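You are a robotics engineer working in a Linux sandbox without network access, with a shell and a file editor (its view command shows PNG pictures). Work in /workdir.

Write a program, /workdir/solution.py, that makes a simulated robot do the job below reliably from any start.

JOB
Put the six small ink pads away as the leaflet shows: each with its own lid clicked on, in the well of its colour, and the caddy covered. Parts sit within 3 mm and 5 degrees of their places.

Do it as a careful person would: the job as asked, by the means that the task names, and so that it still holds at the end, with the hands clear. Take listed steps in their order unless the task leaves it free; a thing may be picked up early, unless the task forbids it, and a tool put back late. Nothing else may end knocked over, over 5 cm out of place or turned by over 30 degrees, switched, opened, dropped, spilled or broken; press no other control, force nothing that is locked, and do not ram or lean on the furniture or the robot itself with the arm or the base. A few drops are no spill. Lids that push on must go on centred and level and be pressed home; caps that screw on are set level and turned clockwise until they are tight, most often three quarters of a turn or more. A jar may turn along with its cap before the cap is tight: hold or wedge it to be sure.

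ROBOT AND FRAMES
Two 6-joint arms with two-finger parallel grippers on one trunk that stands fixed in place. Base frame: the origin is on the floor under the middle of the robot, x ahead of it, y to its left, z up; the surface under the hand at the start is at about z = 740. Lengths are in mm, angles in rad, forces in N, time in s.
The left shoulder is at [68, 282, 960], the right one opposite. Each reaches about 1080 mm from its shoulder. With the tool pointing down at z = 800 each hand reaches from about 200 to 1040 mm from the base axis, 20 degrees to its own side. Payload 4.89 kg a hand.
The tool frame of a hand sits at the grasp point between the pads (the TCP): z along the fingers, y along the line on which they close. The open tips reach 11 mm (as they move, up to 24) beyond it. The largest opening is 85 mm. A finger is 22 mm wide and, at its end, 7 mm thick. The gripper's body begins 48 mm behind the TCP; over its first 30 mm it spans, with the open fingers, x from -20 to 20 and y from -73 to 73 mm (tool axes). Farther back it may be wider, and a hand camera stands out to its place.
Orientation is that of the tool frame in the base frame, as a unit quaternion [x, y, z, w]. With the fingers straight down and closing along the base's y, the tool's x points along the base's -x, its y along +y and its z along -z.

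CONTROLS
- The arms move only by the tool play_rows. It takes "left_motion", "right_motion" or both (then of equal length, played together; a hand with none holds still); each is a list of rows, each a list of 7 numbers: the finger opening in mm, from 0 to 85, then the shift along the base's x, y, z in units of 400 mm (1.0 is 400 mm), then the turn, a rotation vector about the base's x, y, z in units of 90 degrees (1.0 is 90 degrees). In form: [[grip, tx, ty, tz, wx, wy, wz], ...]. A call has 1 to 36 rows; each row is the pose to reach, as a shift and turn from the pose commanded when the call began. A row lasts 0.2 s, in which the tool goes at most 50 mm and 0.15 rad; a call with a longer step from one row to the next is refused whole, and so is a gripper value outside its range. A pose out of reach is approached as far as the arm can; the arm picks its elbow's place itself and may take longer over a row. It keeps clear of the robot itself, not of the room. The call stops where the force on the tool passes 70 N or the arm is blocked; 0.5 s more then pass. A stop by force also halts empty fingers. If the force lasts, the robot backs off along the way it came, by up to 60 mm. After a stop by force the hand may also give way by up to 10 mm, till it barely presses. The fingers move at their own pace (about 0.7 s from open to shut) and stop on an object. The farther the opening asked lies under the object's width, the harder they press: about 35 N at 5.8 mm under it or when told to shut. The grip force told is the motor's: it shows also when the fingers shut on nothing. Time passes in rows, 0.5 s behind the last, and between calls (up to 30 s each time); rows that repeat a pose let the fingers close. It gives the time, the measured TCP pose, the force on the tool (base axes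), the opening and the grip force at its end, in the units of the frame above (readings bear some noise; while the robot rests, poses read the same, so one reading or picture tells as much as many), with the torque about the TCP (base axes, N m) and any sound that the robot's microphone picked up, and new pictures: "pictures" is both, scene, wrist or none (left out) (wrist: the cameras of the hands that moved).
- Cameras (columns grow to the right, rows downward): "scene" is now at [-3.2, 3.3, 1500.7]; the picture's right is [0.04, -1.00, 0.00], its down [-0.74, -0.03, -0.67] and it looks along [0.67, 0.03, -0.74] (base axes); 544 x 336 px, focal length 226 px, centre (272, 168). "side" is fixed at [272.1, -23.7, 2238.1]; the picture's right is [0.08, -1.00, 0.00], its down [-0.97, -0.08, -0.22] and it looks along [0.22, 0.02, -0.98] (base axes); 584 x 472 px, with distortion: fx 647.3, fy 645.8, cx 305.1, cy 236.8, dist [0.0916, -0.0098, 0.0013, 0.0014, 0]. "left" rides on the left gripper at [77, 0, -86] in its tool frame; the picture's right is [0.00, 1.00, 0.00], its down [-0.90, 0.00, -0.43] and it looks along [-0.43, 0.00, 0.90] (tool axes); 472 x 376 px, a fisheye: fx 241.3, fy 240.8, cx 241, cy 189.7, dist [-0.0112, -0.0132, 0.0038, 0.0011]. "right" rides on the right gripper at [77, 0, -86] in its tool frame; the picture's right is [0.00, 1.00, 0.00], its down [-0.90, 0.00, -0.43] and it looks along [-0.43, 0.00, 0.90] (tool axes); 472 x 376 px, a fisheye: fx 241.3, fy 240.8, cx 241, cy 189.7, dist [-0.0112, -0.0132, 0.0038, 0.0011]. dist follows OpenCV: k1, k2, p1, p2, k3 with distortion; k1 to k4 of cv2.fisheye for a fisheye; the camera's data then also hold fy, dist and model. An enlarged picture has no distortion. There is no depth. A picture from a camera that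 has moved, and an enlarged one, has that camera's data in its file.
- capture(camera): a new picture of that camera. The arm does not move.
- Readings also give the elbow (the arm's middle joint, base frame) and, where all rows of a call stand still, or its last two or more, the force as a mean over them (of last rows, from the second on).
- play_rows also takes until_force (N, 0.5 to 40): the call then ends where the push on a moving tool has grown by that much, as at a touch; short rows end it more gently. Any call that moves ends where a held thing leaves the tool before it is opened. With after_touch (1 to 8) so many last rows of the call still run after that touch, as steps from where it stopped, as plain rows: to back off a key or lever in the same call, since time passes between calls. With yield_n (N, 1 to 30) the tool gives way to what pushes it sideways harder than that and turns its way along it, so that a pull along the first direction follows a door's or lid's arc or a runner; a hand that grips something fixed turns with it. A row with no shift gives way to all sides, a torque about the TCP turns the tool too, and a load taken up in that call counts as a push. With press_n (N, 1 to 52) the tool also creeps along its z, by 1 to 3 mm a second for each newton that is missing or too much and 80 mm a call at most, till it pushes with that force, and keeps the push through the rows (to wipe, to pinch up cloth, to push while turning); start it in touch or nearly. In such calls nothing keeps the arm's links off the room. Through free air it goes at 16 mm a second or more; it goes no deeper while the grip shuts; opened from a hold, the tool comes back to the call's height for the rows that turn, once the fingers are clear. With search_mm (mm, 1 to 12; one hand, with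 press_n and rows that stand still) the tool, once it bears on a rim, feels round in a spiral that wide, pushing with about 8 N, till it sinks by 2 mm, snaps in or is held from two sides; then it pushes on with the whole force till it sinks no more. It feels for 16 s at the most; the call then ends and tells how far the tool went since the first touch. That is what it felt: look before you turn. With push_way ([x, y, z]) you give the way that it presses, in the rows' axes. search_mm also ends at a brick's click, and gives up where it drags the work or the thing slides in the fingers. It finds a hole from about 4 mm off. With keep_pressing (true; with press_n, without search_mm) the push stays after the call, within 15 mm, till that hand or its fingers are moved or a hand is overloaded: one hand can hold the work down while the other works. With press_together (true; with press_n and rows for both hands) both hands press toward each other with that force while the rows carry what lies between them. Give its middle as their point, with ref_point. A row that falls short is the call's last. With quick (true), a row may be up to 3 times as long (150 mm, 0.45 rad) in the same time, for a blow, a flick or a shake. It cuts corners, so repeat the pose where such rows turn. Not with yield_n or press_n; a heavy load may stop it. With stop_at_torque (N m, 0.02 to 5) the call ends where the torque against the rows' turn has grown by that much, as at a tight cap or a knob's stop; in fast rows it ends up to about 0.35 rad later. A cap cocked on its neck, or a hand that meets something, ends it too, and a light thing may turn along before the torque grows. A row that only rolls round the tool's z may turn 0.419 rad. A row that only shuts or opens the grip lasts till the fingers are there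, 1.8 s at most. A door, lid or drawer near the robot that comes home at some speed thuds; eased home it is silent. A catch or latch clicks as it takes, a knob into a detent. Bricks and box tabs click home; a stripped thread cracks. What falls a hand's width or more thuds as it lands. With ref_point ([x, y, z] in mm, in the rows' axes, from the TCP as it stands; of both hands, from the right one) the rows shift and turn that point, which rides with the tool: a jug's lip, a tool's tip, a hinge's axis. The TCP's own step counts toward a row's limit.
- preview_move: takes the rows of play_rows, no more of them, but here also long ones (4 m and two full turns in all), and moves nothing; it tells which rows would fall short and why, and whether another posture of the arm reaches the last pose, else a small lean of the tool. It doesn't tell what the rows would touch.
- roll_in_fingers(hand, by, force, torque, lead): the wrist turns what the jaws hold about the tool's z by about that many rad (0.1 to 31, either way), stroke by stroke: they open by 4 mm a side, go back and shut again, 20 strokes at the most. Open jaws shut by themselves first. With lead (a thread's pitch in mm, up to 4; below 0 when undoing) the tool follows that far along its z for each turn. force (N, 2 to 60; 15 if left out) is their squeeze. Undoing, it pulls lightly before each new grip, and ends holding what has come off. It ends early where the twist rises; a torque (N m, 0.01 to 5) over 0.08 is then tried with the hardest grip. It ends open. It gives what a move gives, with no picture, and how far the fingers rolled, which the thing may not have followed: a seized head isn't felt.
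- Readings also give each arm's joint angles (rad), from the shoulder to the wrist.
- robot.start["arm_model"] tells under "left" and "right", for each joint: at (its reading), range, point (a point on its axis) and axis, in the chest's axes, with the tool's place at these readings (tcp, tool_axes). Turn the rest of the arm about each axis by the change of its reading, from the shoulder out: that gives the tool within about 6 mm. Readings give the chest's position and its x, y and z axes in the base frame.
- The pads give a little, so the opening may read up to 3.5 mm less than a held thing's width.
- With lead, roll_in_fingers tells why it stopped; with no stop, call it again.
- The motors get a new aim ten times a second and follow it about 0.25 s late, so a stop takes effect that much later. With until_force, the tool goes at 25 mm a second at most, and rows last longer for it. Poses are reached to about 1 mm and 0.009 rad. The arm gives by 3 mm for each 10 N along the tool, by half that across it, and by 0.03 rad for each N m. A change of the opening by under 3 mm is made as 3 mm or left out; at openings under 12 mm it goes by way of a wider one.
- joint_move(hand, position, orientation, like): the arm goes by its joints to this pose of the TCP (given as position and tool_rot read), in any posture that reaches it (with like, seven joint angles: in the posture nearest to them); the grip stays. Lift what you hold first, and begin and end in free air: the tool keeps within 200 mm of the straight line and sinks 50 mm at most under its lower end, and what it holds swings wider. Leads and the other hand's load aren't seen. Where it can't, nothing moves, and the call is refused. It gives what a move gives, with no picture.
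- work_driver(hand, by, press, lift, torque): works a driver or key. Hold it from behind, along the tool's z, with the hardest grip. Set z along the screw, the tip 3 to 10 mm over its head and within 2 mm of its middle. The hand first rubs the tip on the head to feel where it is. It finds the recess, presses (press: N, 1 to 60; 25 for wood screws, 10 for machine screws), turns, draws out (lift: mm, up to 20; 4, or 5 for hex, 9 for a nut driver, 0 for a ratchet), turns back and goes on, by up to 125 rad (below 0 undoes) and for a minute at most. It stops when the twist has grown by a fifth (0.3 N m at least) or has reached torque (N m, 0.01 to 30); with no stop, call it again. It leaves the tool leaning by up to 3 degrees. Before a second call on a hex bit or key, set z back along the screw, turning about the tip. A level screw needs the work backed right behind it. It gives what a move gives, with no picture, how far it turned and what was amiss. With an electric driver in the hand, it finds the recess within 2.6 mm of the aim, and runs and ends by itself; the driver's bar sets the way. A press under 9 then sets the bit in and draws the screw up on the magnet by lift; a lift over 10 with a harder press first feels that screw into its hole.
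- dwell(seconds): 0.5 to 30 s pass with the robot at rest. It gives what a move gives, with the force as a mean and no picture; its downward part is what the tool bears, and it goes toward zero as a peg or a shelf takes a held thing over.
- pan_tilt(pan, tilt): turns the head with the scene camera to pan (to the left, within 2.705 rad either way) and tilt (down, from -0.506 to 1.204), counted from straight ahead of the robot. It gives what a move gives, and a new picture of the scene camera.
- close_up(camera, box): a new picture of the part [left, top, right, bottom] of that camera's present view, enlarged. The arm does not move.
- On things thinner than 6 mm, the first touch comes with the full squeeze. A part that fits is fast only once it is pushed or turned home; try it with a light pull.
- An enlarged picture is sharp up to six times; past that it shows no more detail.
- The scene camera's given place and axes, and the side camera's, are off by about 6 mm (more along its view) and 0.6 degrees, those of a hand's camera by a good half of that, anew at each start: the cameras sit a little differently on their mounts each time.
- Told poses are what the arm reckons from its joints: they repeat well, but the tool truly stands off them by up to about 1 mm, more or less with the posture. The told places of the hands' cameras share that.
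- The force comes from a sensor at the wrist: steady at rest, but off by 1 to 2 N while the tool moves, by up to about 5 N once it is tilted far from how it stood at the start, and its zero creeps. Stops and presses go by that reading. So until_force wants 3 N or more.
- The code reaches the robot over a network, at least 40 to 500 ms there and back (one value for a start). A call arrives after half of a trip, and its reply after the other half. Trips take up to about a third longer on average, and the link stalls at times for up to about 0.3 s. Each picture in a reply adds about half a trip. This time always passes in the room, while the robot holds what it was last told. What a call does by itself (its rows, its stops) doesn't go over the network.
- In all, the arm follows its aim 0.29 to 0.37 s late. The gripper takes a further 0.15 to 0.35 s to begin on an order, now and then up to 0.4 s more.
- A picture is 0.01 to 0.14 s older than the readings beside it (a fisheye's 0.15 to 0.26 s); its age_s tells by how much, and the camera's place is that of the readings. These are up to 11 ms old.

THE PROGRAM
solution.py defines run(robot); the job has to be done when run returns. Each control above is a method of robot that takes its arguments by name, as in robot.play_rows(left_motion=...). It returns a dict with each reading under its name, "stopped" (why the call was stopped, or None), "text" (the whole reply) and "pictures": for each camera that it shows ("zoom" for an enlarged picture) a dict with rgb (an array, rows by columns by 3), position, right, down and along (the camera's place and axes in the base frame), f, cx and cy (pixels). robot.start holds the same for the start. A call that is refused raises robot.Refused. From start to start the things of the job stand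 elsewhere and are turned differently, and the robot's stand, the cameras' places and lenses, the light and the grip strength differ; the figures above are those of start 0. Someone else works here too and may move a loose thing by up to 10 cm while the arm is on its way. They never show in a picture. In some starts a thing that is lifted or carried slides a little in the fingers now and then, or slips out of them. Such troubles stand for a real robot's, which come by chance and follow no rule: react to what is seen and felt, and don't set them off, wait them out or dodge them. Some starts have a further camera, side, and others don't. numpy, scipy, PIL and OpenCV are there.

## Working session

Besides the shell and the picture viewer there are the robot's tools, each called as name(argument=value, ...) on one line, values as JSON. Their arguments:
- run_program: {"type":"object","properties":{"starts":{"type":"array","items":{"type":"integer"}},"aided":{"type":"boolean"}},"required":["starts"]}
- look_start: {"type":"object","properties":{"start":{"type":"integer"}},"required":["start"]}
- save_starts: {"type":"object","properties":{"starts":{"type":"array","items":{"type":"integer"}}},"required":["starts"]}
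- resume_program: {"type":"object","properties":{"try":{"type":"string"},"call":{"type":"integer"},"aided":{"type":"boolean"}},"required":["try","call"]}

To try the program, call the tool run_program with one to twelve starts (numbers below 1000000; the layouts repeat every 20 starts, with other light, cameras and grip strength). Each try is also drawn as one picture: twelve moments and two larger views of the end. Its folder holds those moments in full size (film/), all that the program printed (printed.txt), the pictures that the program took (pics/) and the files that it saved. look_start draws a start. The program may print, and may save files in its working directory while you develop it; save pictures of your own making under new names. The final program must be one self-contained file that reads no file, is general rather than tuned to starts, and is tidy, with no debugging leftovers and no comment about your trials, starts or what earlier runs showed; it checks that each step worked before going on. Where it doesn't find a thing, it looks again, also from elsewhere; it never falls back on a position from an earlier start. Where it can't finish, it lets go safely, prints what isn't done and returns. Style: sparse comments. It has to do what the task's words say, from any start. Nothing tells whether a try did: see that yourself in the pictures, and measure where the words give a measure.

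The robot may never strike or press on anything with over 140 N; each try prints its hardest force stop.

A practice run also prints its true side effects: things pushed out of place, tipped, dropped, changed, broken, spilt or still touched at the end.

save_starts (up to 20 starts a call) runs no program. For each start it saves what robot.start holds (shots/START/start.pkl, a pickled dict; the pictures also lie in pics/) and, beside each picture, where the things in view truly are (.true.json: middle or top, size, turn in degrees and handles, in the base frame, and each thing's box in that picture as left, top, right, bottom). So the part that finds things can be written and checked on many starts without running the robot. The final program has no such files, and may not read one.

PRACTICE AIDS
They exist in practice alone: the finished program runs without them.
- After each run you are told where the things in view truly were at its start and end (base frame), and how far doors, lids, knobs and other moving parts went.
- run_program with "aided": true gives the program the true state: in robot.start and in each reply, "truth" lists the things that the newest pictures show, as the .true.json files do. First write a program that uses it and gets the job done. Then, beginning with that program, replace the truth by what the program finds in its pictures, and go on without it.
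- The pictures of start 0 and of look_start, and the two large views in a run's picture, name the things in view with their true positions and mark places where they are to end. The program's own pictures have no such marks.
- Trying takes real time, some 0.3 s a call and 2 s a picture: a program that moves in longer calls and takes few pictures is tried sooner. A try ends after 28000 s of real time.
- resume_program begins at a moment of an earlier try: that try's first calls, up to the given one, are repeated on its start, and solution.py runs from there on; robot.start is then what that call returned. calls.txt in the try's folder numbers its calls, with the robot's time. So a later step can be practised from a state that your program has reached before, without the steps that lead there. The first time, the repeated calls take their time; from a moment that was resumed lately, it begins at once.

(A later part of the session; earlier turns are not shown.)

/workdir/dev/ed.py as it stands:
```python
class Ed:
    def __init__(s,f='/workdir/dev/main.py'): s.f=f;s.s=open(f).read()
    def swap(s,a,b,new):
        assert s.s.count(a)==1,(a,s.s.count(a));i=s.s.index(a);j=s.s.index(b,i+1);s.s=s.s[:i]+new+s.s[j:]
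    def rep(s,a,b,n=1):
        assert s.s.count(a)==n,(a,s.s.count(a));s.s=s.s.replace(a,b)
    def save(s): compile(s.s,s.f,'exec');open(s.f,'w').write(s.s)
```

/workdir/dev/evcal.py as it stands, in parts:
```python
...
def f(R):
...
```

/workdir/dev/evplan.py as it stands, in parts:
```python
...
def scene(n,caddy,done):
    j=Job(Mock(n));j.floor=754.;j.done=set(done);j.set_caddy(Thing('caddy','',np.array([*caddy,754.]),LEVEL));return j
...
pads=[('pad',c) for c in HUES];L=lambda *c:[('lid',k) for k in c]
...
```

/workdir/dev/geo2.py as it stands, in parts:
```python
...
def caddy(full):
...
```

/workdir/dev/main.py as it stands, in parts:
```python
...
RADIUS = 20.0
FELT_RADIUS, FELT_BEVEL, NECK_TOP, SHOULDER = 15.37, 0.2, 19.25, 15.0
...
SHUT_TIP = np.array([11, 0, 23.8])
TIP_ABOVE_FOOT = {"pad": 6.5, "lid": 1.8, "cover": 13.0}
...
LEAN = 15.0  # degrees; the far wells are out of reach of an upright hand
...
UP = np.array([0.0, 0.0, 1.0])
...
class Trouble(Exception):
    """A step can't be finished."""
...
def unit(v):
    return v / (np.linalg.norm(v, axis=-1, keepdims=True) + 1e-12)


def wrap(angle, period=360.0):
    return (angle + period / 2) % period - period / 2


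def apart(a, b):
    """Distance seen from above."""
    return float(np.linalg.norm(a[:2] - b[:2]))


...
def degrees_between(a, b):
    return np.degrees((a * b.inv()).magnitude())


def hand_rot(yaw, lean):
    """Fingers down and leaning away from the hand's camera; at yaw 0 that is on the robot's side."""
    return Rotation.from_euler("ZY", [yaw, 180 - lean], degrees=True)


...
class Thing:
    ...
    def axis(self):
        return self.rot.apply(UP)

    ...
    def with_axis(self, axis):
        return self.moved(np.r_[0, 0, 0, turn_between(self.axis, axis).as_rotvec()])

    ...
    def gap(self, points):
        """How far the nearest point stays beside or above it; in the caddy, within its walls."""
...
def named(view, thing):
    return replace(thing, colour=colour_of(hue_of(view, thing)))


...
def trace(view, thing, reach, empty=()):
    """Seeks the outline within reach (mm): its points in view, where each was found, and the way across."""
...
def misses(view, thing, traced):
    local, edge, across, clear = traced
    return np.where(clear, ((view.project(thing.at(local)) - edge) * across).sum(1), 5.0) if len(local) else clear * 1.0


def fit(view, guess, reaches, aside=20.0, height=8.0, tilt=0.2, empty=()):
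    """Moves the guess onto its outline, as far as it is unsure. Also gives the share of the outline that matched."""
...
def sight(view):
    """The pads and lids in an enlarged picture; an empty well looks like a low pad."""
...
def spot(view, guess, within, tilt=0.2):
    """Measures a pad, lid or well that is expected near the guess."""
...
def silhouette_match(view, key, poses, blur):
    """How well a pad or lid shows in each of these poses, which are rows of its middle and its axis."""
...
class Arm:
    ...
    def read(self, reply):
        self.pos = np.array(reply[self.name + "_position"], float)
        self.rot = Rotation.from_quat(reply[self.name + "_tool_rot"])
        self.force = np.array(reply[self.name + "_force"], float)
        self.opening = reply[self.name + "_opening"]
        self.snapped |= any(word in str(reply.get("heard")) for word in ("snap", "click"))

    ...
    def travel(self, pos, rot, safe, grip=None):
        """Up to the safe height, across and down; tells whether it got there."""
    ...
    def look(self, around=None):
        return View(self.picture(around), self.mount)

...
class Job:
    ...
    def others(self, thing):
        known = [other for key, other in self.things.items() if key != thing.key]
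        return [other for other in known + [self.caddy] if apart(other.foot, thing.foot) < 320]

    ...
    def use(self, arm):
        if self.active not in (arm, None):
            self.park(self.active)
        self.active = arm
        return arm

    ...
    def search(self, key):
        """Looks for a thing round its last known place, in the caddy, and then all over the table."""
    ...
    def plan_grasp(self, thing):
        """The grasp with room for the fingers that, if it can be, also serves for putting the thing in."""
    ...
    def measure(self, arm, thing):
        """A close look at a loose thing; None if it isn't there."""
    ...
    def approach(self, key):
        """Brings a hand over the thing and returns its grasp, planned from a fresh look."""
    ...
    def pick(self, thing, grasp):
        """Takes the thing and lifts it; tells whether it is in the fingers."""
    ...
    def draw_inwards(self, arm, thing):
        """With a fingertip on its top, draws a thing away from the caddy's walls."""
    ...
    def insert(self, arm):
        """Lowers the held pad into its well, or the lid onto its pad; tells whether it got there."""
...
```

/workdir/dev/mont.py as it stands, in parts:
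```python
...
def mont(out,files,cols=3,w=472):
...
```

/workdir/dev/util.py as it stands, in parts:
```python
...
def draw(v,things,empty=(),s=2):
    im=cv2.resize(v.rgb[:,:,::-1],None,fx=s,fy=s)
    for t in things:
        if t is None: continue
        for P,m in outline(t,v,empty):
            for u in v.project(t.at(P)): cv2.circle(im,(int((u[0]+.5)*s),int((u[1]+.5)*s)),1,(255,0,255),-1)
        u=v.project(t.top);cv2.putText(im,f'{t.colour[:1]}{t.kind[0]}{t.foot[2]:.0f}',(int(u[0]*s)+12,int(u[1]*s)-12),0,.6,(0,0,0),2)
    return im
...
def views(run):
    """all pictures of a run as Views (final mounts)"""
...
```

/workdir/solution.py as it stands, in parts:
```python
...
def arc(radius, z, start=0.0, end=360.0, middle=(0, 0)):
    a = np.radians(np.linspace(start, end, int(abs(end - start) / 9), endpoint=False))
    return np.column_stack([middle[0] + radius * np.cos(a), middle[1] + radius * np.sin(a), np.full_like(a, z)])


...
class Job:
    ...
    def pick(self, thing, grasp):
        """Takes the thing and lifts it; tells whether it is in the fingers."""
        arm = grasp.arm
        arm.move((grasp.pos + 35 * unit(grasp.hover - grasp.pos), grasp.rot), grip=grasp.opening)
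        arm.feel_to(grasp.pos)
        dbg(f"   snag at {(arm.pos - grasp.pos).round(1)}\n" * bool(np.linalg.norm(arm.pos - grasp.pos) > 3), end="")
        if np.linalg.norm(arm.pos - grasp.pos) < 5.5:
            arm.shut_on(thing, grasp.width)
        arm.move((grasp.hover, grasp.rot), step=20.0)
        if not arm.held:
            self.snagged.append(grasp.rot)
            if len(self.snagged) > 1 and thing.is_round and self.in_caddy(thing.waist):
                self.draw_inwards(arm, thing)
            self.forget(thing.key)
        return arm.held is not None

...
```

View /tmp/a.png

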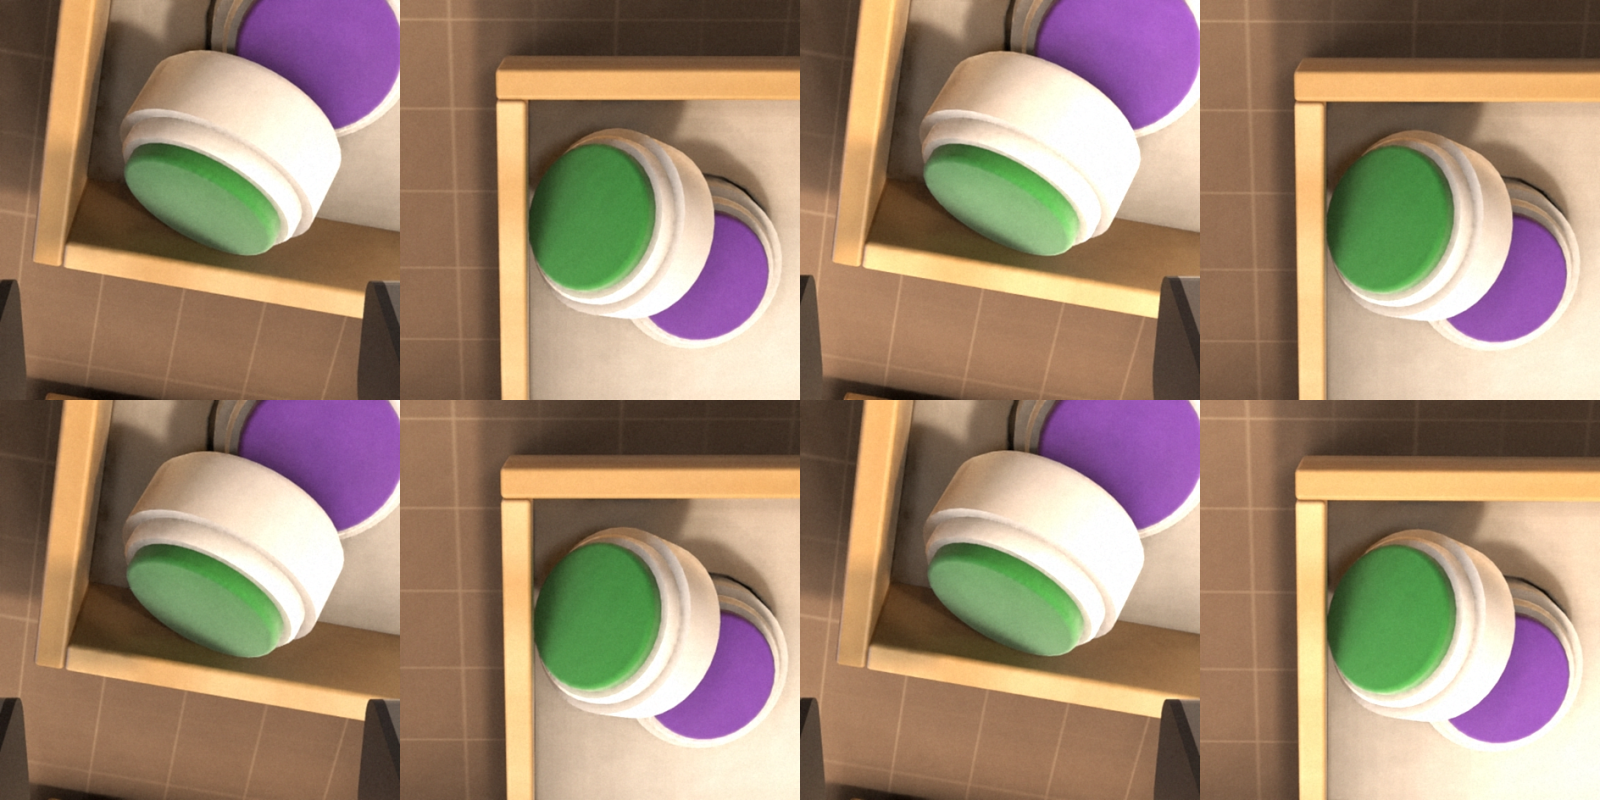

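```bash
cd /workdir && python3 - <<'E'
import sys; sys.path.insert(0,'dev')
from ed import Ed
e=Ed()
e.rep('''                seen.append(named(view, thing))
    return seen
''','''                seen.append(unmirrored(view, named(view, thing)))
    return seen


def unmirrored(view, thing):
    """A circle looks alike tipped to either side of the line of sight; the outline of the body decides."""
    def match(thing):
        return silhouette_match(view, thing.key, np.r_[thing.waist, thing.axis][None], 1.5)[0]

    ray = unit(thing.top - view.eye)
    other, share = fit(view, thing.with_axis(2 * (thing.axis @ ray) * ray - thing.axis), (2.0, 1.0, 0.5))
    return other if share > 0.7 and other.tilt < 80 and match(other) > match(thing) + 0.15 else thing
''')
e.swap("    def approach(self, key):","    def pick(self, thing, grasp):",'''    def approach(self, key):
        """Brings a hand over the thing and returns its grasp, planned from a fresh look."""
        if key not in self.things:
            self.search(key)
        before, steady, grasp = None, False, self.plan_grasp(self.things[key])
        for _ in range(10):
            arm = self.use(grasp.arm)
            arm.travel(grasp.hover, grasp.rot, self.safe, grip=grasp.opening)
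            if steady or self.things[key].tilt > 45:
                return grasp
            seen = self.measure(arm, self.things[key])
            if seen:
                self.things[key] = seen
            else:
                self.search(key)
            grasp = self.plan_grasp(self.things[key])
            if (seen and grasp.arm is arm and np.linalg.norm(grasp.hover - arm.aim) < 15
                    and degrees_between(grasp.rot, arm.aim_rot) < 12):
                return grasp
            before, steady = self.things[key], before and apart(before.foot, self.things[key].foot) < 3
        raise Trouble("it can't be measured")

''')
e.rep('''    if thing.kind == "lid" and thing.tilt > 135:
''','''    if thing.kind == "pad" and thing.tilt < 70:
        for lean, shift in product((0, -min(tilt, 45), min(tilt, 45)), (-4, 0, 8)):
            yield lean, (shift * np.copysign(1, lean), 0, TIP_ABOVE_FOOT["pad"] - NECK_TOP), 2 * FELT_RADIUS, 40 + abs(shift)
    if thing.kind == "lid" and thing.tilt > 135:
''')
e.rep("            if abs(arm.lean - LEAN) > 5 or not self.insert(arm):","            if abs(arm.lean - LEAN) > 5 or arm.width != 2 * RADIUS or not self.insert(arm):")
e.save()
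E
cat > /tmp/v7.py <<'E'
import sys,time; sys.path.insert(0,'/workdir/dev')
from evplan import *
V=views('runs/029_start41')
for n in (46,53,60,187):
    v=V[n]
    for t in sight(v): print(n,t,t.foot,t.axis,round(t.tilt),'mid',(t.foot+t.top)/2)
t=sight(V[187])[0]
print('spot',[ (s and (s.foot,s.axis)) for s in [spot(V[n],t,25) for n in (190,198)]])
cs=[(scene(12,(870,50),pads[:5]),Thing('pad','red',np.array([920.2,125.3,760.7]))),
 (scene(12,(870,50),pads[:5]),Thing('pad','red',np.array([922.9,133.8,760.7]))),
 (scene(12,(770,50),pads[:2]),Thing('pad','green',np.array([770-52.9,133.8,760.7]))),
 (scene(1,(877,3),pads[:2]),t)]
for j,t in cs:
    for k in range(3):
        t0=time.time();g=j.plan_grasp(t);t0=time.time()-t0
        r=[min((o.gap(g.pos+g.rot.apply(f(g.opening))),str(o)) for o in j.others(t)) for f in (dense,)]
        print(t,g.arm.name,g.rot.as_euler('ZYX',degrees=True).round(),round(g.opening),g.pos,[(round(float(a),1),b) for a,b in r],f'{t0:.1f}s')
        j.snagged.append(g.rot)
E
python3 /tmp/v7.py
```

```text
46 green pad [821.96 -97.1  770.82] [-0.01  0.59  0.81] 36 mid [821.87 -90.53 779.89]
53 green pad [828.52 -96.56 770.22] [-0.01  0.51  0.86] 31 mid [828.45 -90.79 779.82]
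60 green pad [829.58 -96.42 770.5 ] [-0.06  0.51  0.86] 31 mid [828.94 -90.67 780.09]
187 green pad [829.3  -96.27 770.51] [-0.04  0.51  0.86] 31 mid [828.8  -90.58 780.15]
spot [None, None]
red pad left [180.   0. 180.] 39 [917.   125.3  802.35] [(-1.9, 'caddy')] 0.3s
red pad left [-140.    0. -180.] 47 [914.68 120.67 802.35] [(-2.3, 'caddy')] 0.3s
red pad left [140.   0. 180.] 39 [917.75 127.36 802.35] [(-2.9, 'caddy')] 0.3s
red pad left [-140.    0. -180.] 39 [917.38 129.17 802.35] [(-4.7, 'caddy')] 0.3s
red pad left [-130.    0. -180.] 39 [918.27 128.28 802.35] [(-4.7, 'caddy')] 0.3s
red pad left [ -70.    0. -180.] 39 [920.44 140.57 802.35] [(-6.8, 'caddy')] 0.3s
green pad left [140.   0. 180.] 39 [722.62 129.17 802.35] [(-4.7, 'caddy')] 0.3s
green pad left [130.   0. 180.] 39 [721.73 128.28 802.35] [(-4.7, 'caddy')] 0.3s
green pad left [-110.    0. -180.] 39 [719.56 140.57 802.35] [(-6.8, 'caddy')] 0.3s
green pad right [ 108.   -1. -172.] 47 [831.43 -84.59 812.95] [(4.9, 'caddy')] 0.4s
green pad right [-72.   1. 172.] 47 [831.43 -84.59 812.95] [(4.9, 'caddy')] 0.4s
green pad left [ 123.   28. -166.] 47 [830.96 -80.44 809.67] [(2.1, 'caddy')] 0.4s
```

```bash
cd /workdir && python3 - <<'E'
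import sys; sys.path.insert(0,'dev')
from ed import Ed
e=Ed()
e.swap('''    if thing.kind == "pad" and thing.tilt < 70:''','''    if thing.kind == "lid" and thing.tilt > 135:''','')
e.rep("abs(arm.lean - LEAN) > 5 or arm.width != 2 * RADIUS or not","abs(arm.lean - LEAN) > 5 or not")
e.swap("    def draw_inwards(self, arm, thing):","        arm.travel(pos + 40 * UP, rot, self.safe, grip=0)",'''    def draw_inwards(self, arm, thing):
        """With a fingertip on the outer half of its top, draws a thing away from the caddy's walls."""
        way = unit((self.caddy.foot - thing.waist) * [1, 1, 0])
        rot = hand_rot(wrap(np.degrees(np.arctan2(-way[0], way[1])), 180), 0)
        pos = thing.waist - 5 * way + SHUT_TIP[2] * UP
''')
e.save()
E
cat > /tmp/v8.py <<'E'
import sys,time; sys.path.insert(0,'/workdir/dev')
from evplan import *
V=views('runs/029_start41')
ims=[]
for n in (46,187):
    v=V[n]
    t=sight(v)[0]
    def match(t): return silhouette_match(v,t.key,np.r_[t.waist,t.axis][None],1.5)[0]
    ray=unit(t.top-v.eye)
    m=t.with_axis(2*(t.axis@ray)*ray-t.axis)
    o,share=fit(v,m,(2.0,1.0,0.5))
    print(n,t.axis,match(t),fit(v,t,(.5,))[1],'mirror',m.axis,match(m),'fit',o.axis,o.foot,share,match(o))
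    ims+=[draw(v,[t],s=1),draw(v,[o],s=1)]
mont('/tmp/a.png',ims,4,400)
E
python3 /tmp/v8.py
```

```text
46 [-0.01  0.59  0.81] 0.2019002 0.85 mirror [-0.32 -0.56  0.76] 0.2521959 fit [-0.27 -0.49  0.83] [827.3  -75.18 771.04] 0.95 0.18794946
187 [-0.04  0.51  0.86] 0.215068 0.875 mirror [-0.32 -0.61  0.73] 0.32809964 fit [-0.32 -0.59  0.74] [834.83 -74.45 772.19] 0.925 0.20781028
```

```bash
cd /workdir && cat > /tmp/v9.py <<'E'
import sys,time; sys.path.insert(0,'/workdir/dev')
from evplan import *
main.unmirrored=lambda v,t:t
rows=[]
for run in sorted(glob.glob('runs/026_start6[0-46-9]'))+sorted(glob.glob('runs/025*')):
    V=views(run)
    for n in sorted({int(x) for x in re.findall(r'\[(\d+)\]   sighted',open(run+'/debug.txt').read())})[:45]:
        v=V[n]
        for t in sight(v):
            if t.kind=='pad' and t.foot[2]<741 and t.tilt<8 and 'x' and abs(t.foot[1])<200 and t.foot[0]>700: continue
            ray=unit(t.top-v.eye)
            m=t.with_axis(2*(t.axis@ray)*ray-t.axis)
            o,share=fit(v,m,(2.0,1.0,0.5))
            t2,s0=fit(v,t,(0.5,))
            def res(t): return np.minimum(np.abs(misses(v,t,trace(v,t,0.5))),2).mean()
            if o.tilt<70 and np.degrees(np.arccos(min(o.axis@t.axis,1)))>15 and share>0.7:
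                rows.append((res(o)/res(t),run[5:],n,str(t),round(t.tilt),round(o.tilt),round(s0,2),round(share,2)))
rows.sort()
print(len(rows))
for r in rows[:30]: print(round(r[0],2),*r[1:])
E
python3 /tmp/v9.py
```

```text
108
0.65 026_start60 31 orange pad 1 68 0.88 0.92
0.7 026_start66 28 orange pad 9 69 1.0 0.83
0.77 025_start52 62 green pad 3 18 1.0 1.0
0.85 025_start44 13 purple lid 1 70 1.0 1.0
0.96 025_start41 124 green pad 27 47 0.9 0.9
0.99 026_start62 18 orange lid 17 32 1.0 0.86
0.99 025_start41 16 yellow lid 3 54 1.0 1.0
0.99 025_start41 113 green pad 30 46 0.9 0.85
0.99 026_start64 15 yellow lid 0 26 1.0 0.91
1.01 025_start50 14 yellow lid 0 19 1.0 0.89
1.03 025_start52 76 yellow pad 16 53 0.92 1.0
1.04 025_start41 72 green pad 29 47 0.87 0.82
1.05 025_start41 146 green pad 29 46 0.88 0.82
1.08 025_start41 61 green pad 31 46 0.85 0.8
1.08 025_start41 98 green pad 27 47 0.9 0.9
1.09 025_start48 13 orange lid 1 41 1.0 1.0
1.12 026_start62 17 red lid 17 23 1.0 1.0
1.13 025_start43 100 green pad 1 34 0.92 0.98
1.13 025_start41 87 green pad 29 47 0.85 0.82
1.17 025_start48 46 green pad 2 20 1.0 1.0
1.18 025_start52 13 orange lid 1 67 1.0 1.0
1.31 026_start64 34 yellow pad 22 69 0.95 0.85
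1.32 026_start67 32 green pad 1 62 1.0 0.92
1.33 026_start66 12 green lid 1 59 1.0 1.0
1.33 025_start48 82 yellow pad 1 47 1.0 0.97
1.39 025_start50 20 orange lid 0 50 1.0 0.82
1.39 026_start67 23 blue lid 0 32 1.0 0.99
1.4 025_start43 87 green pad 1 34 0.95 0.98
1.4 026_start69 31 yellow pad 0 66 0.98 1.0
1.41 026_start68 13 orange lid 2 39 1.0 1.0
```

```bash
cd /workdir && python3 - <<'E'
import sys; sys.path.insert(0,'dev')
from ed import Ed
e=Ed()
e.swap('''                seen.append(unmirrored(view, named(view, thing)))''','''def spot(view''','''                seen.append(named(view, thing))
    return seen


''')
e.swap("    shifts = [size * np.array(way)","        thing, matched = fit(",'''    further = [replace(guess, foot=guess.foot + size * way) for size in (4, 8) for way in (-UP, *arc(1, 0)[::5], UP)]
    if guess.tilt > 10:  # from afar, a circle looks alike tipped to either side
        further += [guess.with_axis(unit(axis)) for axis in arc(1, 1)[::4]]
    best, share = None, 0.6
    for count, start in enumerate(starts + further):
        if count >= len(starts) and share > 0.8:
            break
''')
e.save()
E
cat > /tmp/v7.py <<'E'
import sys,time; sys.path.insert(0,'/workdir/dev')
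from evplan import *
V=views('runs/029_start41')
t=sight(V[187])[0]
for n in (174,178,183,190,198):
    t0=time.time();s=spot(V[n],t,25);print(n,s and (s.foot,s.axis,(s.foot+s.top)/2),time.time()-t0)
E
python3 /tmp/v7.py; python3 dev/mkresume.py runs/025_start52 5 1; sed -i 's/if len(self.snagged) > 1 and/if len(self.snagged) > 0 and/' solution.py
```

```text
174 None 0.6997451782226562
178 (array([829.49, -96.54, 770.09]), array([-0.04,  0.51,  0.86]), array([829.03, -90.78, 779.68])) 0.10726809501647949
183 None 0.6932168006896973
190 (array([834.66, -74.95, 772.69]), array([-0.31, -0.6 ,  0.74]), array([831.17, -81.68, 780.93])) 0.6721816062927246
198 None 0.7580060958862305
```

resume_program(try="025_start52", call=349, aided=true)

```text
start 52: the program ran to its end; ended at 583 s after 43 calls; force stops 0; side effects: none; picture: runs/030_start52/film.png
truly, at the start (base frame, mm): ink caddy middle [870.0, 50.0, 768.0], turned -90.0 degrees; small ink pad middle [857.0, 363.0, 759.0], turned 26.0 degrees; small ink pad middle [801.0, 233.0, 759.0], turned 179.0 degrees; small ink pad middle [764.0, 315.0, 759.0], turned -119.0 degrees; small ink pad middle [912.0, 205.0, 759.0], turned -4.0 degrees; small ink pad middle [937.0, 391.0, 759.0], turned -163.0 degrees; small ink pad middle [587.0, 334.0, 751.0], turned 57.0 degrees; caddy cover middle [880.0, -225.0, 764.0], turned -90.0 degrees; small ink lid middle [750.0, -126.0, 754.0], turned 34.0 degrees; small ink lid middle [678.0, 102.0, 754.0], turned -173.0 degrees; small ink lid middle [649.0, -84.0, 754.0], turned 2.0 degrees; small ink lid middle [747.0, -9.0, 754.0], turned 178.0 degrees; small ink lid middle [630.0, -204.0, 751.0], turned 48.0 degrees; small ink lid middle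 [635.0, 185.0, 753.0], turned -44.0 degrees; brown project board middle [810.0, 50.0, 744.0], turned -90.0 degrees; folded teal t-shirt middle [745.0, -532.0, 771.0], turned -89.0 degrees
truly, at the end (base frame, mm): ink caddy middle [871.0, 52.0, 768.0], turned -90.0 degrees; small ink pad middle [903.0, 116.0, 765.0], turned 69.0 degrees; small ink pad middle [904.0, 51.0, 765.0], turned 179.0 degrees; small ink pad middle [904.0, -12.0, 765.0], turned -38.0 degrees; small ink pad middle [837.0, 115.0, 765.0], turned -100.0 degrees; small ink pad middle [838.0, 51.0, 765.0], turned -163.0 degrees; small ink pad middle [838.0, -13.0, 765.0], turned 52.0 degrees; caddy cover middle [880.0, -225.0, 764.0], turned -90.0 degrees; small ink lid middle [750.0, -126.0, 754.0], turned 34.0 degrees; small ink lid middle [678.0, 102.0, 754.0], turned -173.0 degrees; small ink lid middle [649.0, -84.0, 754.0], turned 2.0 degrees; small ink lid middle [747.0, -9.0, 754.0], turned 178.0 degrees; small ink lid middle [630.0, -204.0, 751.0], turned 48.0 degrees; small ink lid middle [634.0, 185.0, 752.0], turned -43.0 degrees; folded teal t-shirt middle [745.0, -532.0, 771.0], turned -89.0 degrees; folded teal t-shirt middle [748.0, -528.0, 750.0], turned -91.0 degrees
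Not done: purple lid, blue lid, green lid, yellow lid, orange lid, red lid, cover
```

```bash
cd /workdir; cut -c1-140 runs/030_start52/debug.txt | grep -v "^map\|cover likeness" | tail -16
```

```text
red pad
   [2]   [3]   sighted red pad [920.1 125.3 761.4] tilt 1 from 230
   [4]   sighted red lid [ 750.  -129.3  747.5] tilt 0 from 267
   sighted green lid [746.7 -11.1 747.2] tilt 0 from 267
   [7]   saw red pad at [920.3 125.5 760.4] tilt 0.4 hue 358
   snag at [ 0.4 -0.4 15.3]
   nudge at 16.0 [0.  0.5 0.9] -> 15.7 [2.  2.1 3.9]
red pad
   [8]   [9]   sighted red pad [914.2 113.3 762.6] tilt 28 from 227
   [13]   saw red pad at [911.  113.8 759.1] tilt 18.2 hue 358
   [14]   saw red pad at [911.5 114.2 759.6] tilt 18.5 hue 358
   shut 40.0
   [15]   in hand [ 0.16 -0.41 -0.44] tilt 0.3 -> [ 0.04 -0.3  -0.37]
   target off [0.22 1.89 0.09]
   touch [-0.21 -0.02 -0.5 ] for [0. 0.] yaw 0 left True
   [16]   saw red pad at [902.8 115.3 753.7] tilt 0.4 hue 358
```

```bash
cd /workdir && cp dev/main.py solution.py && cp dev/main.py dev/main_v8.py
```

```text
(no output)
```

run_program(starts=[60,65,70,71,72,73,74,75,76,77], aided=true)

```text
start 60: the program ran to its end; ended at 532 s after 326 calls; force stops 0; side effects: none; picture: runs/031_start60/film.png
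truly, at the start (base frame, mm): ink caddy middle [820.0, -50.0, 768.0], turned -90.0 degrees; small ink pad middle [805.0, 342.0, 759.0], turned -120.0 degrees; small ink pad middle [797.0, 121.0, 759.0], turned -155.0 degrees; small ink pad middle [874.0, 376.0, 759.0], turned 149.0 degrees; small ink pad middle [867.0, 103.0, 759.0], turned -71.0 degrees; small ink pad middle [778.0, 216.0, 759.0], turned 7.0 degrees; small ink pad middle [538.0, 56.0, 751.0], turned 30.0 degrees; caddy cover middle [818.0, -315.0, 764.0], turned 89.0 degrees; small ink lid middle [651.0, 15.0, 754.0], turned -43.0 degrees; small ink lid middle [466.0, 142.0, 746.0], turned -11.0 degrees; small ink lid middle [567.0, -232.0, 746.0], turned -39.0 degrees; small ink lid middle [646.0, -345.0, 754.0], turned 163.0 degrees; small ink lid middle [701.0, -229.0, 754.0], turned 1.0 degrees; small ink lid middle [581.0, -153.0, 752.0], turned -164.0 degrees; folded teal t-shirt middle [696.0, -632.0, 771.0], turned -89.0 degrees; brown project board middle [760.0, -50.0, 744.0], turned -90.0 degrees
truly, at the end (base frame, mm): ink caddy middle [819.0, -56.0, 768.0], turned -90.0 degrees; small ink pad middle [853.0, 7.0, 765.0], turned -78.0 degrees; small ink pad middle [852.0, -56.0, 765.0], turned -125.0 degrees; small ink pad middle [852.0, -120.0, 765.0], turned 114.0 degrees; small ink pad middle [786.0, 7.0, 765.0], turned 30.0 degrees; small ink pad middle [786.0, -58.0, 765.0], turned 8.0 degrees; small ink pad middle [786.0, -121.0, 765.0], turned -5.0 degrees; caddy cover middle [820.0, -57.0, 799.0], turned 90.0 degrees; small ink lid middle [853.0, 7.0, 775.0], turned -45.0 degrees; small ink lid middle [852.0, -56.0, 775.0], turned -9.0 degrees; small ink lid middle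 [852.0, -120.0, 775.0], turned -40.0 degrees; small ink lid middle [786.0, 7.0, 775.0], turned 161.0 degrees; small ink lid middle [786.0, -58.0, 775.0], turned 0.0 degrees; small ink lid middle [786.0, -121.0, 775.0], turned -164.0 degrees; folded teal t-shirt middle [696.0, -632.0, 771.0], turned -89.0 degrees; folded teal t-shirt middle [699.0, -628.0, 750.0], turned -91.0 degrees
All pads are put away and the caddy is covered.

start 65: the program ran to its end; ended at 490 s after 341 calls; force stops 0; side effects: none; picture: runs/031_start65/film.png
truly, at the start (base frame, mm): ink caddy middle [823.0, 97.0, 768.0], turned -90.0 degrees; small ink pad middle [749.0, 373.0, 759.0], turned -7.0 degrees; small ink pad middle [797.0, 274.0, 759.0], turned -97.0 degrees; small ink pad middle [871.0, 533.0, 758.0], turned 131.0 degrees; small ink pad middle [875.0, 276.0, 759.0], turned -90.0 degrees; small ink pad middle [753.0, 489.0, 759.0], turned -19.0 degrees; small ink pad middle [587.0, 444.0, 757.0], turned 85.0 degrees; caddy cover middle [831.0, -178.0, 764.0], turned -90.0 degrees; small ink lid middle [560.0, -242.0, 746.0], turned 118.0 degrees; small ink lid middle [623.0, 291.0, 754.0], turned -114.0 degrees; small ink lid middle [670.0, 98.0, 754.0], turned 74.0 degrees; small ink lid middle [579.0, -96.0, 751.0], turned 56.0 degrees; small ink lid middle [569.0, -18.0, 746.0], turned -92.0 degrees; small ink lid middle [670.0, -148.0, 754.0], turned -106.0 degrees; brown project board middle [763.0, 97.0, 744.0], turned -90.0 degrees
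truly, at the end (base frame, mm): ink caddy middle [822.0, 91.0, 768.0], turned -90.0 degrees; small ink pad middle [855.0, 156.0, 765.0], turned -8.0 degrees; small ink pad middle [855.0, 91.0, 765.0], turned -66.0 degrees; small ink pad middle [854.0, 27.0, 765.0], turned -175.0 degrees; small ink pad middle [790.0, 155.0, 765.0], turned -55.0 degrees; small ink pad middle [789.0, 91.0, 765.0], turned -19.0 degrees; small ink pad middle [789.0, 27.0, 765.0], turned 44.0 degrees; caddy cover middle [823.0, 90.0, 799.0], turned -90.0 degrees; small ink lid middle [855.0, 156.0, 775.0], turned 127.0 degrees; small ink lid middle [855.0, 91.0, 775.0], turned -114.0 degrees; small ink lid middle [854.0, 27.0, 775.0], turned 78.0 degrees; small ink lid middle [790.0, 155.0, 775.0], turned 53.0 degrees; small ink lid middle [789.0, 91.0, 775.0], turned -92.0 degrees; small ink lid middle [789.0, 27.0, 775.0], turned -106.0 degrees; folded teal t-shirt middle [696.0, -482.0, 771.0], turned -89.0 degrees; folded teal t-shirt middle [699.0, -478.0, 750.0], turned -91.0 degrees
red lid: slipped out of the fingers
All pads are put away and the caddy is covered.

start 70: the program ran to its end; ended at 549 s after 374 calls; force stops 0; side effects: none; picture: runs/031_start70/film.png
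truly, at the start (base frame, mm): ink caddy middle [877.0, 16.0, 768.0], turned -91.0 degrees; small ink pad middle [923.0, 303.0, 759.0], turned -180.0 degrees; small ink pad middle [920.0, 224.0, 759.0], turned -113.0 degrees; small ink pad middle [777.0, 280.0, 759.0], turned 130.0 degrees; small ink pad middle [840.0, 169.0, 759.0], turned 123.0 degrees; small ink pad middle [843.0, 380.0, 759.0], turned 154.0 degrees; small ink pad middle [675.0, 273.0, 759.0], turned 57.0 degrees; caddy cover middle [910.0, -316.0, 764.0], turned 164.0 degrees; small ink lid middle [666.0, -188.0, 754.0], turned -125.0 degrees; small ink lid middle [551.0, 5.0, 746.0], turned 60.0 degrees; small ink lid middle [589.0, -118.0, 746.0], turned -28.0 degrees; small ink lid middle [576.0, 119.0, 746.0], turned -39.0 degrees; small ink lid middle [731.0, -354.0, 754.0], turned -70.0 degrees; small ink lid middle [733.0, -176.0, 754.0], turned 117.0 degrees; brown project board middle [817.0, 16.0, 744.0], turned -91.0 degrees; folded teal t-shirt middle [745.0, -582.0, 771.0], turned -89.0 degrees
truly, at the end (base frame, mm): ink caddy middle [875.0, 10.0, 768.0], turned -91.0 degrees; small ink pad middle [909.0, 73.0, 765.0], turned 179.0 degrees; small ink pad middle [908.0, 9.0, 765.0], turned -52.0 degrees; small ink pad middle [907.0, -54.0, 765.0], turned 92.0 degrees; small ink pad middle [842.0, 75.0, 765.0], turned -142.0 degrees; small ink pad middle [841.0, 11.0, 765.0], turned 165.0 degrees; small ink pad middle [841.0, -54.0, 765.0], turned 52.0 degrees; caddy cover middle [876.0, 9.0, 799.0], turned 89.0 degrees; small ink lid middle [909.0, 73.0, 775.0], turned -128.0 degrees; small ink lid middle [908.0, 9.0, 775.0], turned 75.0 degrees; small ink lid middle [907.0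, -54.0, 775.0], turned -28.0 degrees; small ink lid middle [842.0, 75.0, 775.0], turned -39.0 degrees; small ink lid middle [841.0, 11.0, 775.0], turned -70.0 degrees; small ink lid middle [841.0, -54.0, 775.0], turned 117.0 degrees; folded teal t-shirt middle [745.0, -582.0, 771.0], turned -89.0 degrees; folded teal t-shirt middle [748.0, -578.0, 750.0], turned -91.0 degrees
All pads are put away and the caddy is covered.

start 71: the program ran to its end; ended at 526 s after 297 calls; force stops 0; side effects: none; picture: runs/031_start71/film.png
truly, at the start (base frame, mm): ink caddy middle [770.0, 100.0, 768.0], turned -90.0 degrees; small ink pad middle [838.0, 334.0, 759.0], turned -141.0 degrees; small ink pad middle [737.0, 279.0, 759.0], turned -173.0 degrees; small ink pad middle [666.0, 510.0, 759.0], turned 177.0 degrees; small ink pad middle [805.0, 258.0, 759.0], turned -173.0 degrees; small ink pad middle [755.0, 415.0, 759.0], turned 12.0 degrees; small ink pad middle [472.0, 381.0, 751.0], turned -19.0 degrees; caddy cover middle [780.0, -175.0, 764.0], turned -90.0 degrees; small ink lid middle [612.0, -62.0, 754.0], turned 22.0 degrees; small ink lid middle [572.0, 226.0, 754.0], turned 5.0 degrees; small ink lid middle [606.0, 7.0, 754.0], turned 18.0 degrees; small ink lid middle [567.0, 159.0, 754.0], turned 172.0 degrees; small ink lid middle [559.0, -214.0, 754.0], turned 123.0 degrees; small ink lid middle [541.0, -51.0, 754.0], turned 102.0 degrees; brown project board middle [710.0, 100.0, 744.0], turned -90.0 degrees
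truly, at the end (base frame, mm): ink caddy middle [770.0, 94.0, 768.0], turned -90.0 degrees; small ink pad middle [802.0, 158.0, 765.0], turned -136.0 degrees; small ink pad middle [803.0, 94.0, 765.0], turned -173.0 degrees; small ink pad middle [802.0, 30.0, 765.0], turned 137.0 degrees; small ink pad middle [736.0, 157.0, 765.0], turned -79.0 degrees; small ink pad middle [736.0, 94.0, 765.0], turned 12.0 degrees; small ink pad middle [736.0, 29.0, 765.0], turned -59.0 degrees; caddy cover middle [770.0, 93.0, 799.0], turned -90.0 degrees; small ink lid middle [802.0, 158.0, 775.0], turned 22.0 degrees; small ink lid middle [803.0, 94.0, 775.0], turned 5.0 degrees; small ink lid middle [802.0, 30.0, 775.0], turned 18.0 degrees; small ink lid middle [736.0, 157.0, 775.0], turned 133.0 degrees; small ink lid middle [736.0, 94.0, 775.0], turned 123.0 degrees; small ink lid middle [736.0, 29.0, 775.0], turned 92.0 degrees; folded teal t-shirt middle [645.0, -482.0, 771.0], turned -89.0 degrees; folded teal t-shirt middle [648.0, -478.0, 750.0], turned -91.0 degrees
All pads are put away and the caddy is covered.

start 72: the program ran to its end; ended at 472 s after 320 calls; force stops 0; side effects: none; picture: runs/031_start72/film.png
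truly, at the start (base frame, mm): ink caddy middle [870.0, 50.0, 768.0], turned -90.0 degrees; small ink pad middle [857.0, 363.0, 759.0], turned 26.0 degrees; small ink pad middle [801.0, 233.0, 759.0], turned 179.0 degrees; small ink pad middle [764.0, 315.0, 759.0], turned -119.0 degrees; small ink pad middle [912.0, 205.0, 759.0], turned -4.0 degrees; small ink pad middle [937.0, 391.0, 759.0], turned -163.0 degrees; small ink pad middle [587.0, 334.0, 751.0], turned 57.0 degrees; caddy cover middle [880.0, -225.0, 764.0], turned -90.0 degrees; small ink lid middle [750.0, -126.0, 754.0], turned 34.0 degrees; small ink lid middle [678.0, 102.0, 754.0], turned -173.0 degrees; small ink lid middle [649.0, -84.0, 754.0], turned 2.0 degrees; small ink lid middle [747.0, -9.0, 754.0], turned 178.0 degrees; small ink lid middle [630.0, -204.0, 751.0], turned 48.0 degrees; small ink lid middle [635.0, 185.0, 753.0], turned -44.0 degrees
truly, at the end (base frame, mm): ink caddy middle [869.0, 44.0, 768.0], turned -90.0 degrees; small ink pad middle [902.0, 108.0, 765.0], turned 61.0 degrees; small ink pad middle [901.0, 45.0, 765.0], turned 177.0 degrees; small ink pad middle [901.0, -20.0, 765.0], turned 175.0 degrees; small ink pad middle [835.0, 108.0, 765.0], turned 92.0 degrees; small ink pad middle [835.0, 44.0, 765.0], turned -153.0 degrees; small ink pad middle [836.0, -20.0, 765.0], turned 51.0 degrees; caddy cover middle [869.0, 43.0, 799.0], turned -90.0 degrees; small ink lid middle [902.0, 108.0, 775.0], turned 34.0 degrees; small ink lid middle [901.0, 45.0, 775.0], turned -173.0 degrees; small ink lid middle [901.0, -20.0, 775.0], turned 2.0 degrees; small ink lid middle [835.0, 108.0, 775.0], turned 178.0 degrees; small ink lid middle [835.0, 44.0, 775.0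], turned 47.0 degrees; small ink lid middle [836.0, -20.0, 775.0], turned -45.0 degrees; folded teal t-shirt middle [745.0, -532.0, 771.0], turned -89.0 degrees; folded teal t-shirt middle [748.0, -528.0, 750.0], turned -91.0 degrees
All pads are put away and the caddy is covered.

start 73: the program ran to its end; ended at 481 s after 331 calls; force stops 0; side effects: none; picture: runs/031_start73/film.png
truly, at the start (base frame, mm): ink caddy middle [820.0, -50.0, 768.0], turned -90.0 degrees; small ink pad middle [790.0, 366.0, 759.0], turned 137.0 degrees; small ink pad middle [736.0, 107.0, 759.0], turned 65.0 degrees; small ink pad middle [834.0, 235.0, 759.0], turned -142.0 degrees; small ink pad middle [819.0, 135.0, 759.0], turned 26.0 degrees; small ink pad middle [718.0, 370.0, 759.0], turned 67.0 degrees; small ink pad middle [698.0, -41.0, 759.0], turned -125.0 degrees; caddy cover middle [830.0, -325.0, 764.0], turned -90.0 degrees; small ink lid middle [689.0, -425.0, 754.0], turned -27.0 degrees; small ink lid middle [645.0, 116.0, 754.0], turned -160.0 degrees; small ink lid middle [623.0, -433.0, 754.0], turned 153.0 degrees; small ink lid middle [612.0, -51.0, 754.0], turned 180.0 degrees; small ink lid middle [598.0, -174.0, 754.0], turned -62.0 degrees; small ink lid middle [531.0, -318.0, 746.0], turned 127.0 degrees; brown project board middle [760.0, -50.0, 744.0], turned -90.0 degrees
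truly, at the end (base frame, mm): ink caddy middle [819.0, -55.0, 768.0], turned -90.0 degrees; small ink pad middle [852.0, 10.0, 765.0], turned 139.0 degrees; small ink pad middle [852.0, -55.0, 765.0], turned 106.0 degrees; small ink pad middle [852.0, -119.0, 765.0], turned 179.0 degrees; small ink pad middle [785.0, 9.0, 765.0], turned 62.0 degrees; small ink pad middle [786.0, -55.0, 765.0], turned 68.0 degrees; small ink pad middle [786.0, -120.0, 765.0], turned -163.0 degrees; caddy cover middle [820.0, -56.0, 799.0], turned -90.0 degrees; small ink lid middle [852.0, 10.0, 775.0], turned -26.0 degrees; small ink lid middle [852.0, -55.0, 775.0], turned -157.0 degrees; small ink lid middle [852.0, -119.0, 775.0], turned 154.0 degrees; small ink lid middle [785.0, 9.0, 775.0], turned -180.0 degrees; small ink lid middle [786.0, -120.0, 775.0], turned 129.0 degrees; folded teal t-shirt middle [695.0, -632.0, 771.0], turned -89.0 degrees; folded teal t-shirt middle [698.0, -628.0, 750.0], turned -91.0 degrees
All pads are put away and the caddy is covered.

start 74: the program ran to its end; ended at 442 s after 315 calls; force stops 0; side effects: none; picture: runs/031_start74/film.png
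truly, at the start (base frame, mm): ink caddy middle [810.0, -49.0, 768.0], turned -89.0 degrees; small ink pad middle [787.0, 333.0, 759.0], turned 98.0 degrees; small ink pad middle [742.0, 105.0, 759.0], turned -72.0 degrees; small ink pad middle [897.0, 208.0, 759.0], turned -106.0 degrees; small ink pad middle [811.0, 168.0, 759.0], turned -72.0 degrees; small ink pad middle [710.0, 212.0, 759.0], turned -84.0 degrees; small ink pad middle [487.0, 190.0, 751.0], turned 108.0 degrees; caddy cover middle [771.0, -318.0, 764.0], turned -170.0 degrees; small ink lid middle [577.0, -260.0, 752.0], turned -80.0 degrees; small ink lid middle [541.0, 122.0, 746.0], turned 3.0 degrees; small ink lid middle [611.0, -133.0, 754.0], turned 0.0 degrees; small ink lid middle [623.0, 214.0, 754.0], turned 108.0 degrees; small ink lid middle [597.0, -372.0, 754.0], turned 163.0 degrees; small ink lid middle [536.0, -28.0, 746.0], turned -132.0 degrees; brown project board middle [750.0, -50.0, 744.0], turned -89.0 degrees; folded teal t-shirt middle [695.0, -632.0, 771.0], turned -89.0 degrees
truly, at the end (base frame, mm): ink caddy middle [811.0, -55.0, 768.0], turned -89.0 degrees; small ink pad middle [843.0, 10.0, 765.0], turned 138.0 degrees; small ink pad middle [844.0, -54.0, 765.0], turned -22.0 degrees; small ink pad middle [844.0, -118.0, 765.0], turned -141.0 degrees; small ink pad middle [777.0, 9.0, 765.0], turned -32.0 degrees; small ink pad middle [778.0, -55.0, 765.0], turned -84.0 degrees; small ink pad middle [778.0, -120.0, 765.0], turned 68.0 degrees; caddy cover middle [811.0, -56.0, 799.0], turned -89.0 degrees; small ink lid middle [843.0, 10.0, 775.0], turned -80.0 degrees; small ink lid middle [844.0, -54.0, 775.0], turned 3.0 degrees; small ink lid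 middle [844.0, -118.0, 775.0], turned -5.0 degrees; small ink lid middle [777.0, 9.0, 775.0], turned 108.0 degrees; small ink lid middle [778.0, -55.0, 775.0], turned 163.0 degrees; small ink lid middle [778.0, -120.0, 775.0], turned -131.0 degrees; folded teal t-shirt middle [695.0, -632.0, 771.0], turned -89.0 degrees; folded teal t-shirt middle [698.0, -628.0, 750.0], turned -91.0 degrees
All pads are put away and the caddy is covered.

start 75: the program ran to its end; ended at 486 s after 306 calls; force stops 0; side effects: none; picture: runs/031_start75/film.png
truly, at the start (base frame, mm): ink caddy middle [873.0, 54.0, 768.0], turned -91.0 degrees; small ink pad middle [846.0, 375.0, 759.0], turned 109.0 degrees; small ink pad middle [803.0, 274.0, 759.0], turned -90.0 degrees; small ink pad middle [798.0, 473.0, 759.0], turned 162.0 degrees; small ink pad middle [893.0, 223.0, 759.0], turned 106.0 degrees; small ink pad middle [862.0, 479.0, 759.0], turned -75.0 degrees; small ink pad middle [736.0, 289.0, 759.0], turned 85.0 degrees; caddy cover middle [880.0, -221.0, 764.0], turned -91.0 degrees; small ink lid middle [660.0, -217.0, 754.0], turned -91.0 degrees; small ink lid middle [732.0, 369.0, 754.0], turned 174.0 degrees; small ink lid middle [754.0, -101.0, 754.0], turned 123.0 degrees; small ink lid middle [635.0, 36.0, 752.0], turned 50.0 degrees; small ink lid middle [648.0, -297.0, 754.0], turned -103.0 degrees; small ink lid middle [634.0, -91.0, 752.0], turned -2.0 degrees; brown project board middle [813.0, 54.0, 744.0], turned -91.0 degrees
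truly, at the end (base frame, mm): ink caddy middle [872.0, 47.0, 768.0], turned -90.0 degrees; small ink pad middle [905.0, 110.0, 765.0], turned 109.0 degrees; small ink pad middle [905.0, 46.0, 765.0], turned -89.0 degrees; small ink pad middle [904.0, -17.0, 765.0], turned 122.0 degrees; small ink pad middle [839.0, 111.0, 765.0], turned -160.0 degrees; small ink pad middle [838.0, 47.0, 765.0], turned -75.0 degrees; small ink pad middle [839.0, -18.0, 765.0], turned 45.0 degrees; caddy cover middle [873.0, 46.0, 799.0], turned -90.0 degrees; small ink lid middle [905.0, 110.0, 775.0], turned -91.0 degrees; small ink lid middle [905.0, 46.0, 775.0], turned 174.0 degrees; small ink lid middle [904.0, -17.0, 775.0], turned 123.0 degrees; small ink lid middle [839.0, 111.0, 775.0], turned 49.0 degrees; small ink lid middle [838.0, 47.0, 775.0], turned -102.0 degrees; small ink lid middle [839.0, -18.0, 775.0], turned -1.0 degrees; folded teal t-shirt middle [745.0, -532.0, 771.0], turned -89.0 degrees; folded teal t-shirt middle [748.0, -528.0, 750.0], turned -91.0 degrees
All pads are put away and the caddy is covered.

start 76: the program ran to its end; ended at 470 s after 300 calls; force stops 0; side effects: none; picture: runs/031_start76/film.png
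truly, at the start (base frame, mm): ink caddy middle [770.0, 100.0, 768.0], turned -90.0 degrees; small ink pad middle [725.0, 411.0, 759.0], turned -37.0 degrees; small ink pad middle [714.0, 278.0, 759.0], turned -5.0 degrees; small ink pad middle [863.0, 387.0, 759.0], turned 155.0 degrees; small ink pad middle [787.0, 286.0, 759.0], turned 118.0 degrees; small ink pad middle [864.0, 473.0, 759.0], turned -151.0 degrees; small ink pad middle [556.0, 174.0, 759.0], turned 12.0 degrees; caddy cover middle [780.0, -175.0, 764.0], turned -90.0 degrees; small ink lid middle [623.0, -250.0, 754.0], turned 155.0 degrees; small ink lid middle [526.0, 375.0, 751.0], turned -53.0 degrees; small ink lid middle [594.0, -163.0, 754.0], turned 35.0 degrees; small ink lid middle [639.0, 233.0, 754.0], turned 99.0 degrees; small ink lid middle [448.0, -49.0, 746.0], turned 22.0 degrees; small ink lid middle [540.0, -292.0, 754.0], turned 82.0 degrees; brown project board middle [710.0, 100.0, 744.0], turned -90.0 degrees
truly, at the end (base frame, mm): ink caddy middle [770.0, 93.0, 768.0], turned -90.0 degrees; small ink pad middle [803.0, 158.0, 765.0], turned 1.0 degrees; small ink pad middle [803.0, 94.0, 765.0], turned -6.0 degrees; small ink pad middle [802.0, 29.0, 765.0], turned 153.0 degrees; small ink pad middle [737.0, 158.0, 765.0], turned 123.0 degrees; small ink pad middle [738.0, 94.0, 765.0], turned -151.0 degrees; small ink pad middle [738.0, 30.0, 765.0], turned -28.0 degrees; caddy cover middle [771.0, 92.0, 799.0], turned -90.0 degrees; small ink lid middle [803.0, 158.0, 775.0], turned 155.0 degrees; small ink lid middle [803.0, 94.0, 775.0], turned -52.0 degrees; small ink lid middle [802.0, 29.0, 775.0], turned 34.0 degrees; small ink lid middle [737.0, 158.0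, 775.0], turned 102.0 degrees; small ink lid middle [738.0, 94.0, 775.0], turned 25.0 degrees; small ink lid middle [738.0, 30.0, 775.0], turned 81.0 degrees; folded teal t-shirt middle [645.0, -482.0, 771.0], turned -89.0 degrees; folded teal t-shirt middle [648.0, -478.0, 750.0], turned -91.0 degrees
All pads are put away and the caddy is covered.

start 77: the program ran to its end; ended at 458 s after 302 calls; force stops 0; side effects: none; picture: runs/031_start77/film.png
truly, at the start (base frame, mm): ink caddy middle [820.0, -100.0, 768.0], turned -90.0 degrees; small ink pad middle [728.0, 326.0, 759.0], turned 74.0 degrees; small ink pad middle [775.0, 93.0, 759.0], turned -114.0 degrees; small ink pad middle [814.0, 307.0, 759.0], turned 29.0 degrees; small ink pad middle [795.0, -251.0, 759.0], turned 91.0 degrees; small ink pad middle [937.0, 318.0, 757.0], turned -90.0 degrees; small ink pad middle [615.0, 71.0, 759.0], turned 1.0 degrees; caddy cover middle [822.0, -410.0, 764.0], turned 93.0 degrees; small ink lid middle [521.0, -64.0, 746.0], turned 82.0 degrees; small ink lid middle [584.0, 140.0, 752.0], turned 50.0 degrees; small ink lid middle [603.0, -237.0, 754.0], turned 122.0 degrees; small ink lid middle [703.0, 100.0, 754.0], turned 54.0 degrees; small ink lid middle [596.0, -352.0, 754.0], turned 53.0 degrees; small ink lid middle [587.0, -128.0, 753.0], turned -175.0 degrees; brown project board middle [760.0, -100.0, 744.0], turned -90.0 degrees
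truly, at the end (base frame, mm): ink caddy middle [819.0, -106.0, 768.0], turned -90.0 degrees; small ink pad middle [851.0, -42.0, 765.0], turned 80.0 degrees; small ink pad middle [851.0, -106.0, 765.0], turned -114.0 degrees; small ink pad middle [852.0, -170.0, 765.0], turned 28.0 degrees; small ink pad middle [786.0, -42.0, 765.0], turned 35.0 degrees; small ink pad middle [785.0, -106.0, 765.0], turned -67.0 degrees; small ink pad middle [786.0, -170.0, 765.0], turned 2.0 degrees; caddy cover middle [820.0, -107.0, 799.0], turned 90.0 degrees; small ink lid middle [851.0, -42.0, 775.0], turned 83.0 degrees; small ink lid middle [851.0, -106.0, 775.0], turned 49.0 degrees; small ink lid middle [852.0, -170.0, 775.0], turned 123.0 degrees; small ink lid middle [786.0, -42.0, 775.0], turned 54.0 degrees; small ink lid middle [785.0, -106.0, 775.0], turned 53.0 degrees; small ink lid middle [786.0, -170.0, 775.0], turned -175.0 degrees; folded teal t-shirt middle [695.0, -682.0, 771.0], turned -89.0 degrees; folded teal t-shirt middle [698.0, -678.0, 750.0], turned -91.0 degrees
blue pad: slipped out of the fingers
All pads are put away and the caddy is covered.
```

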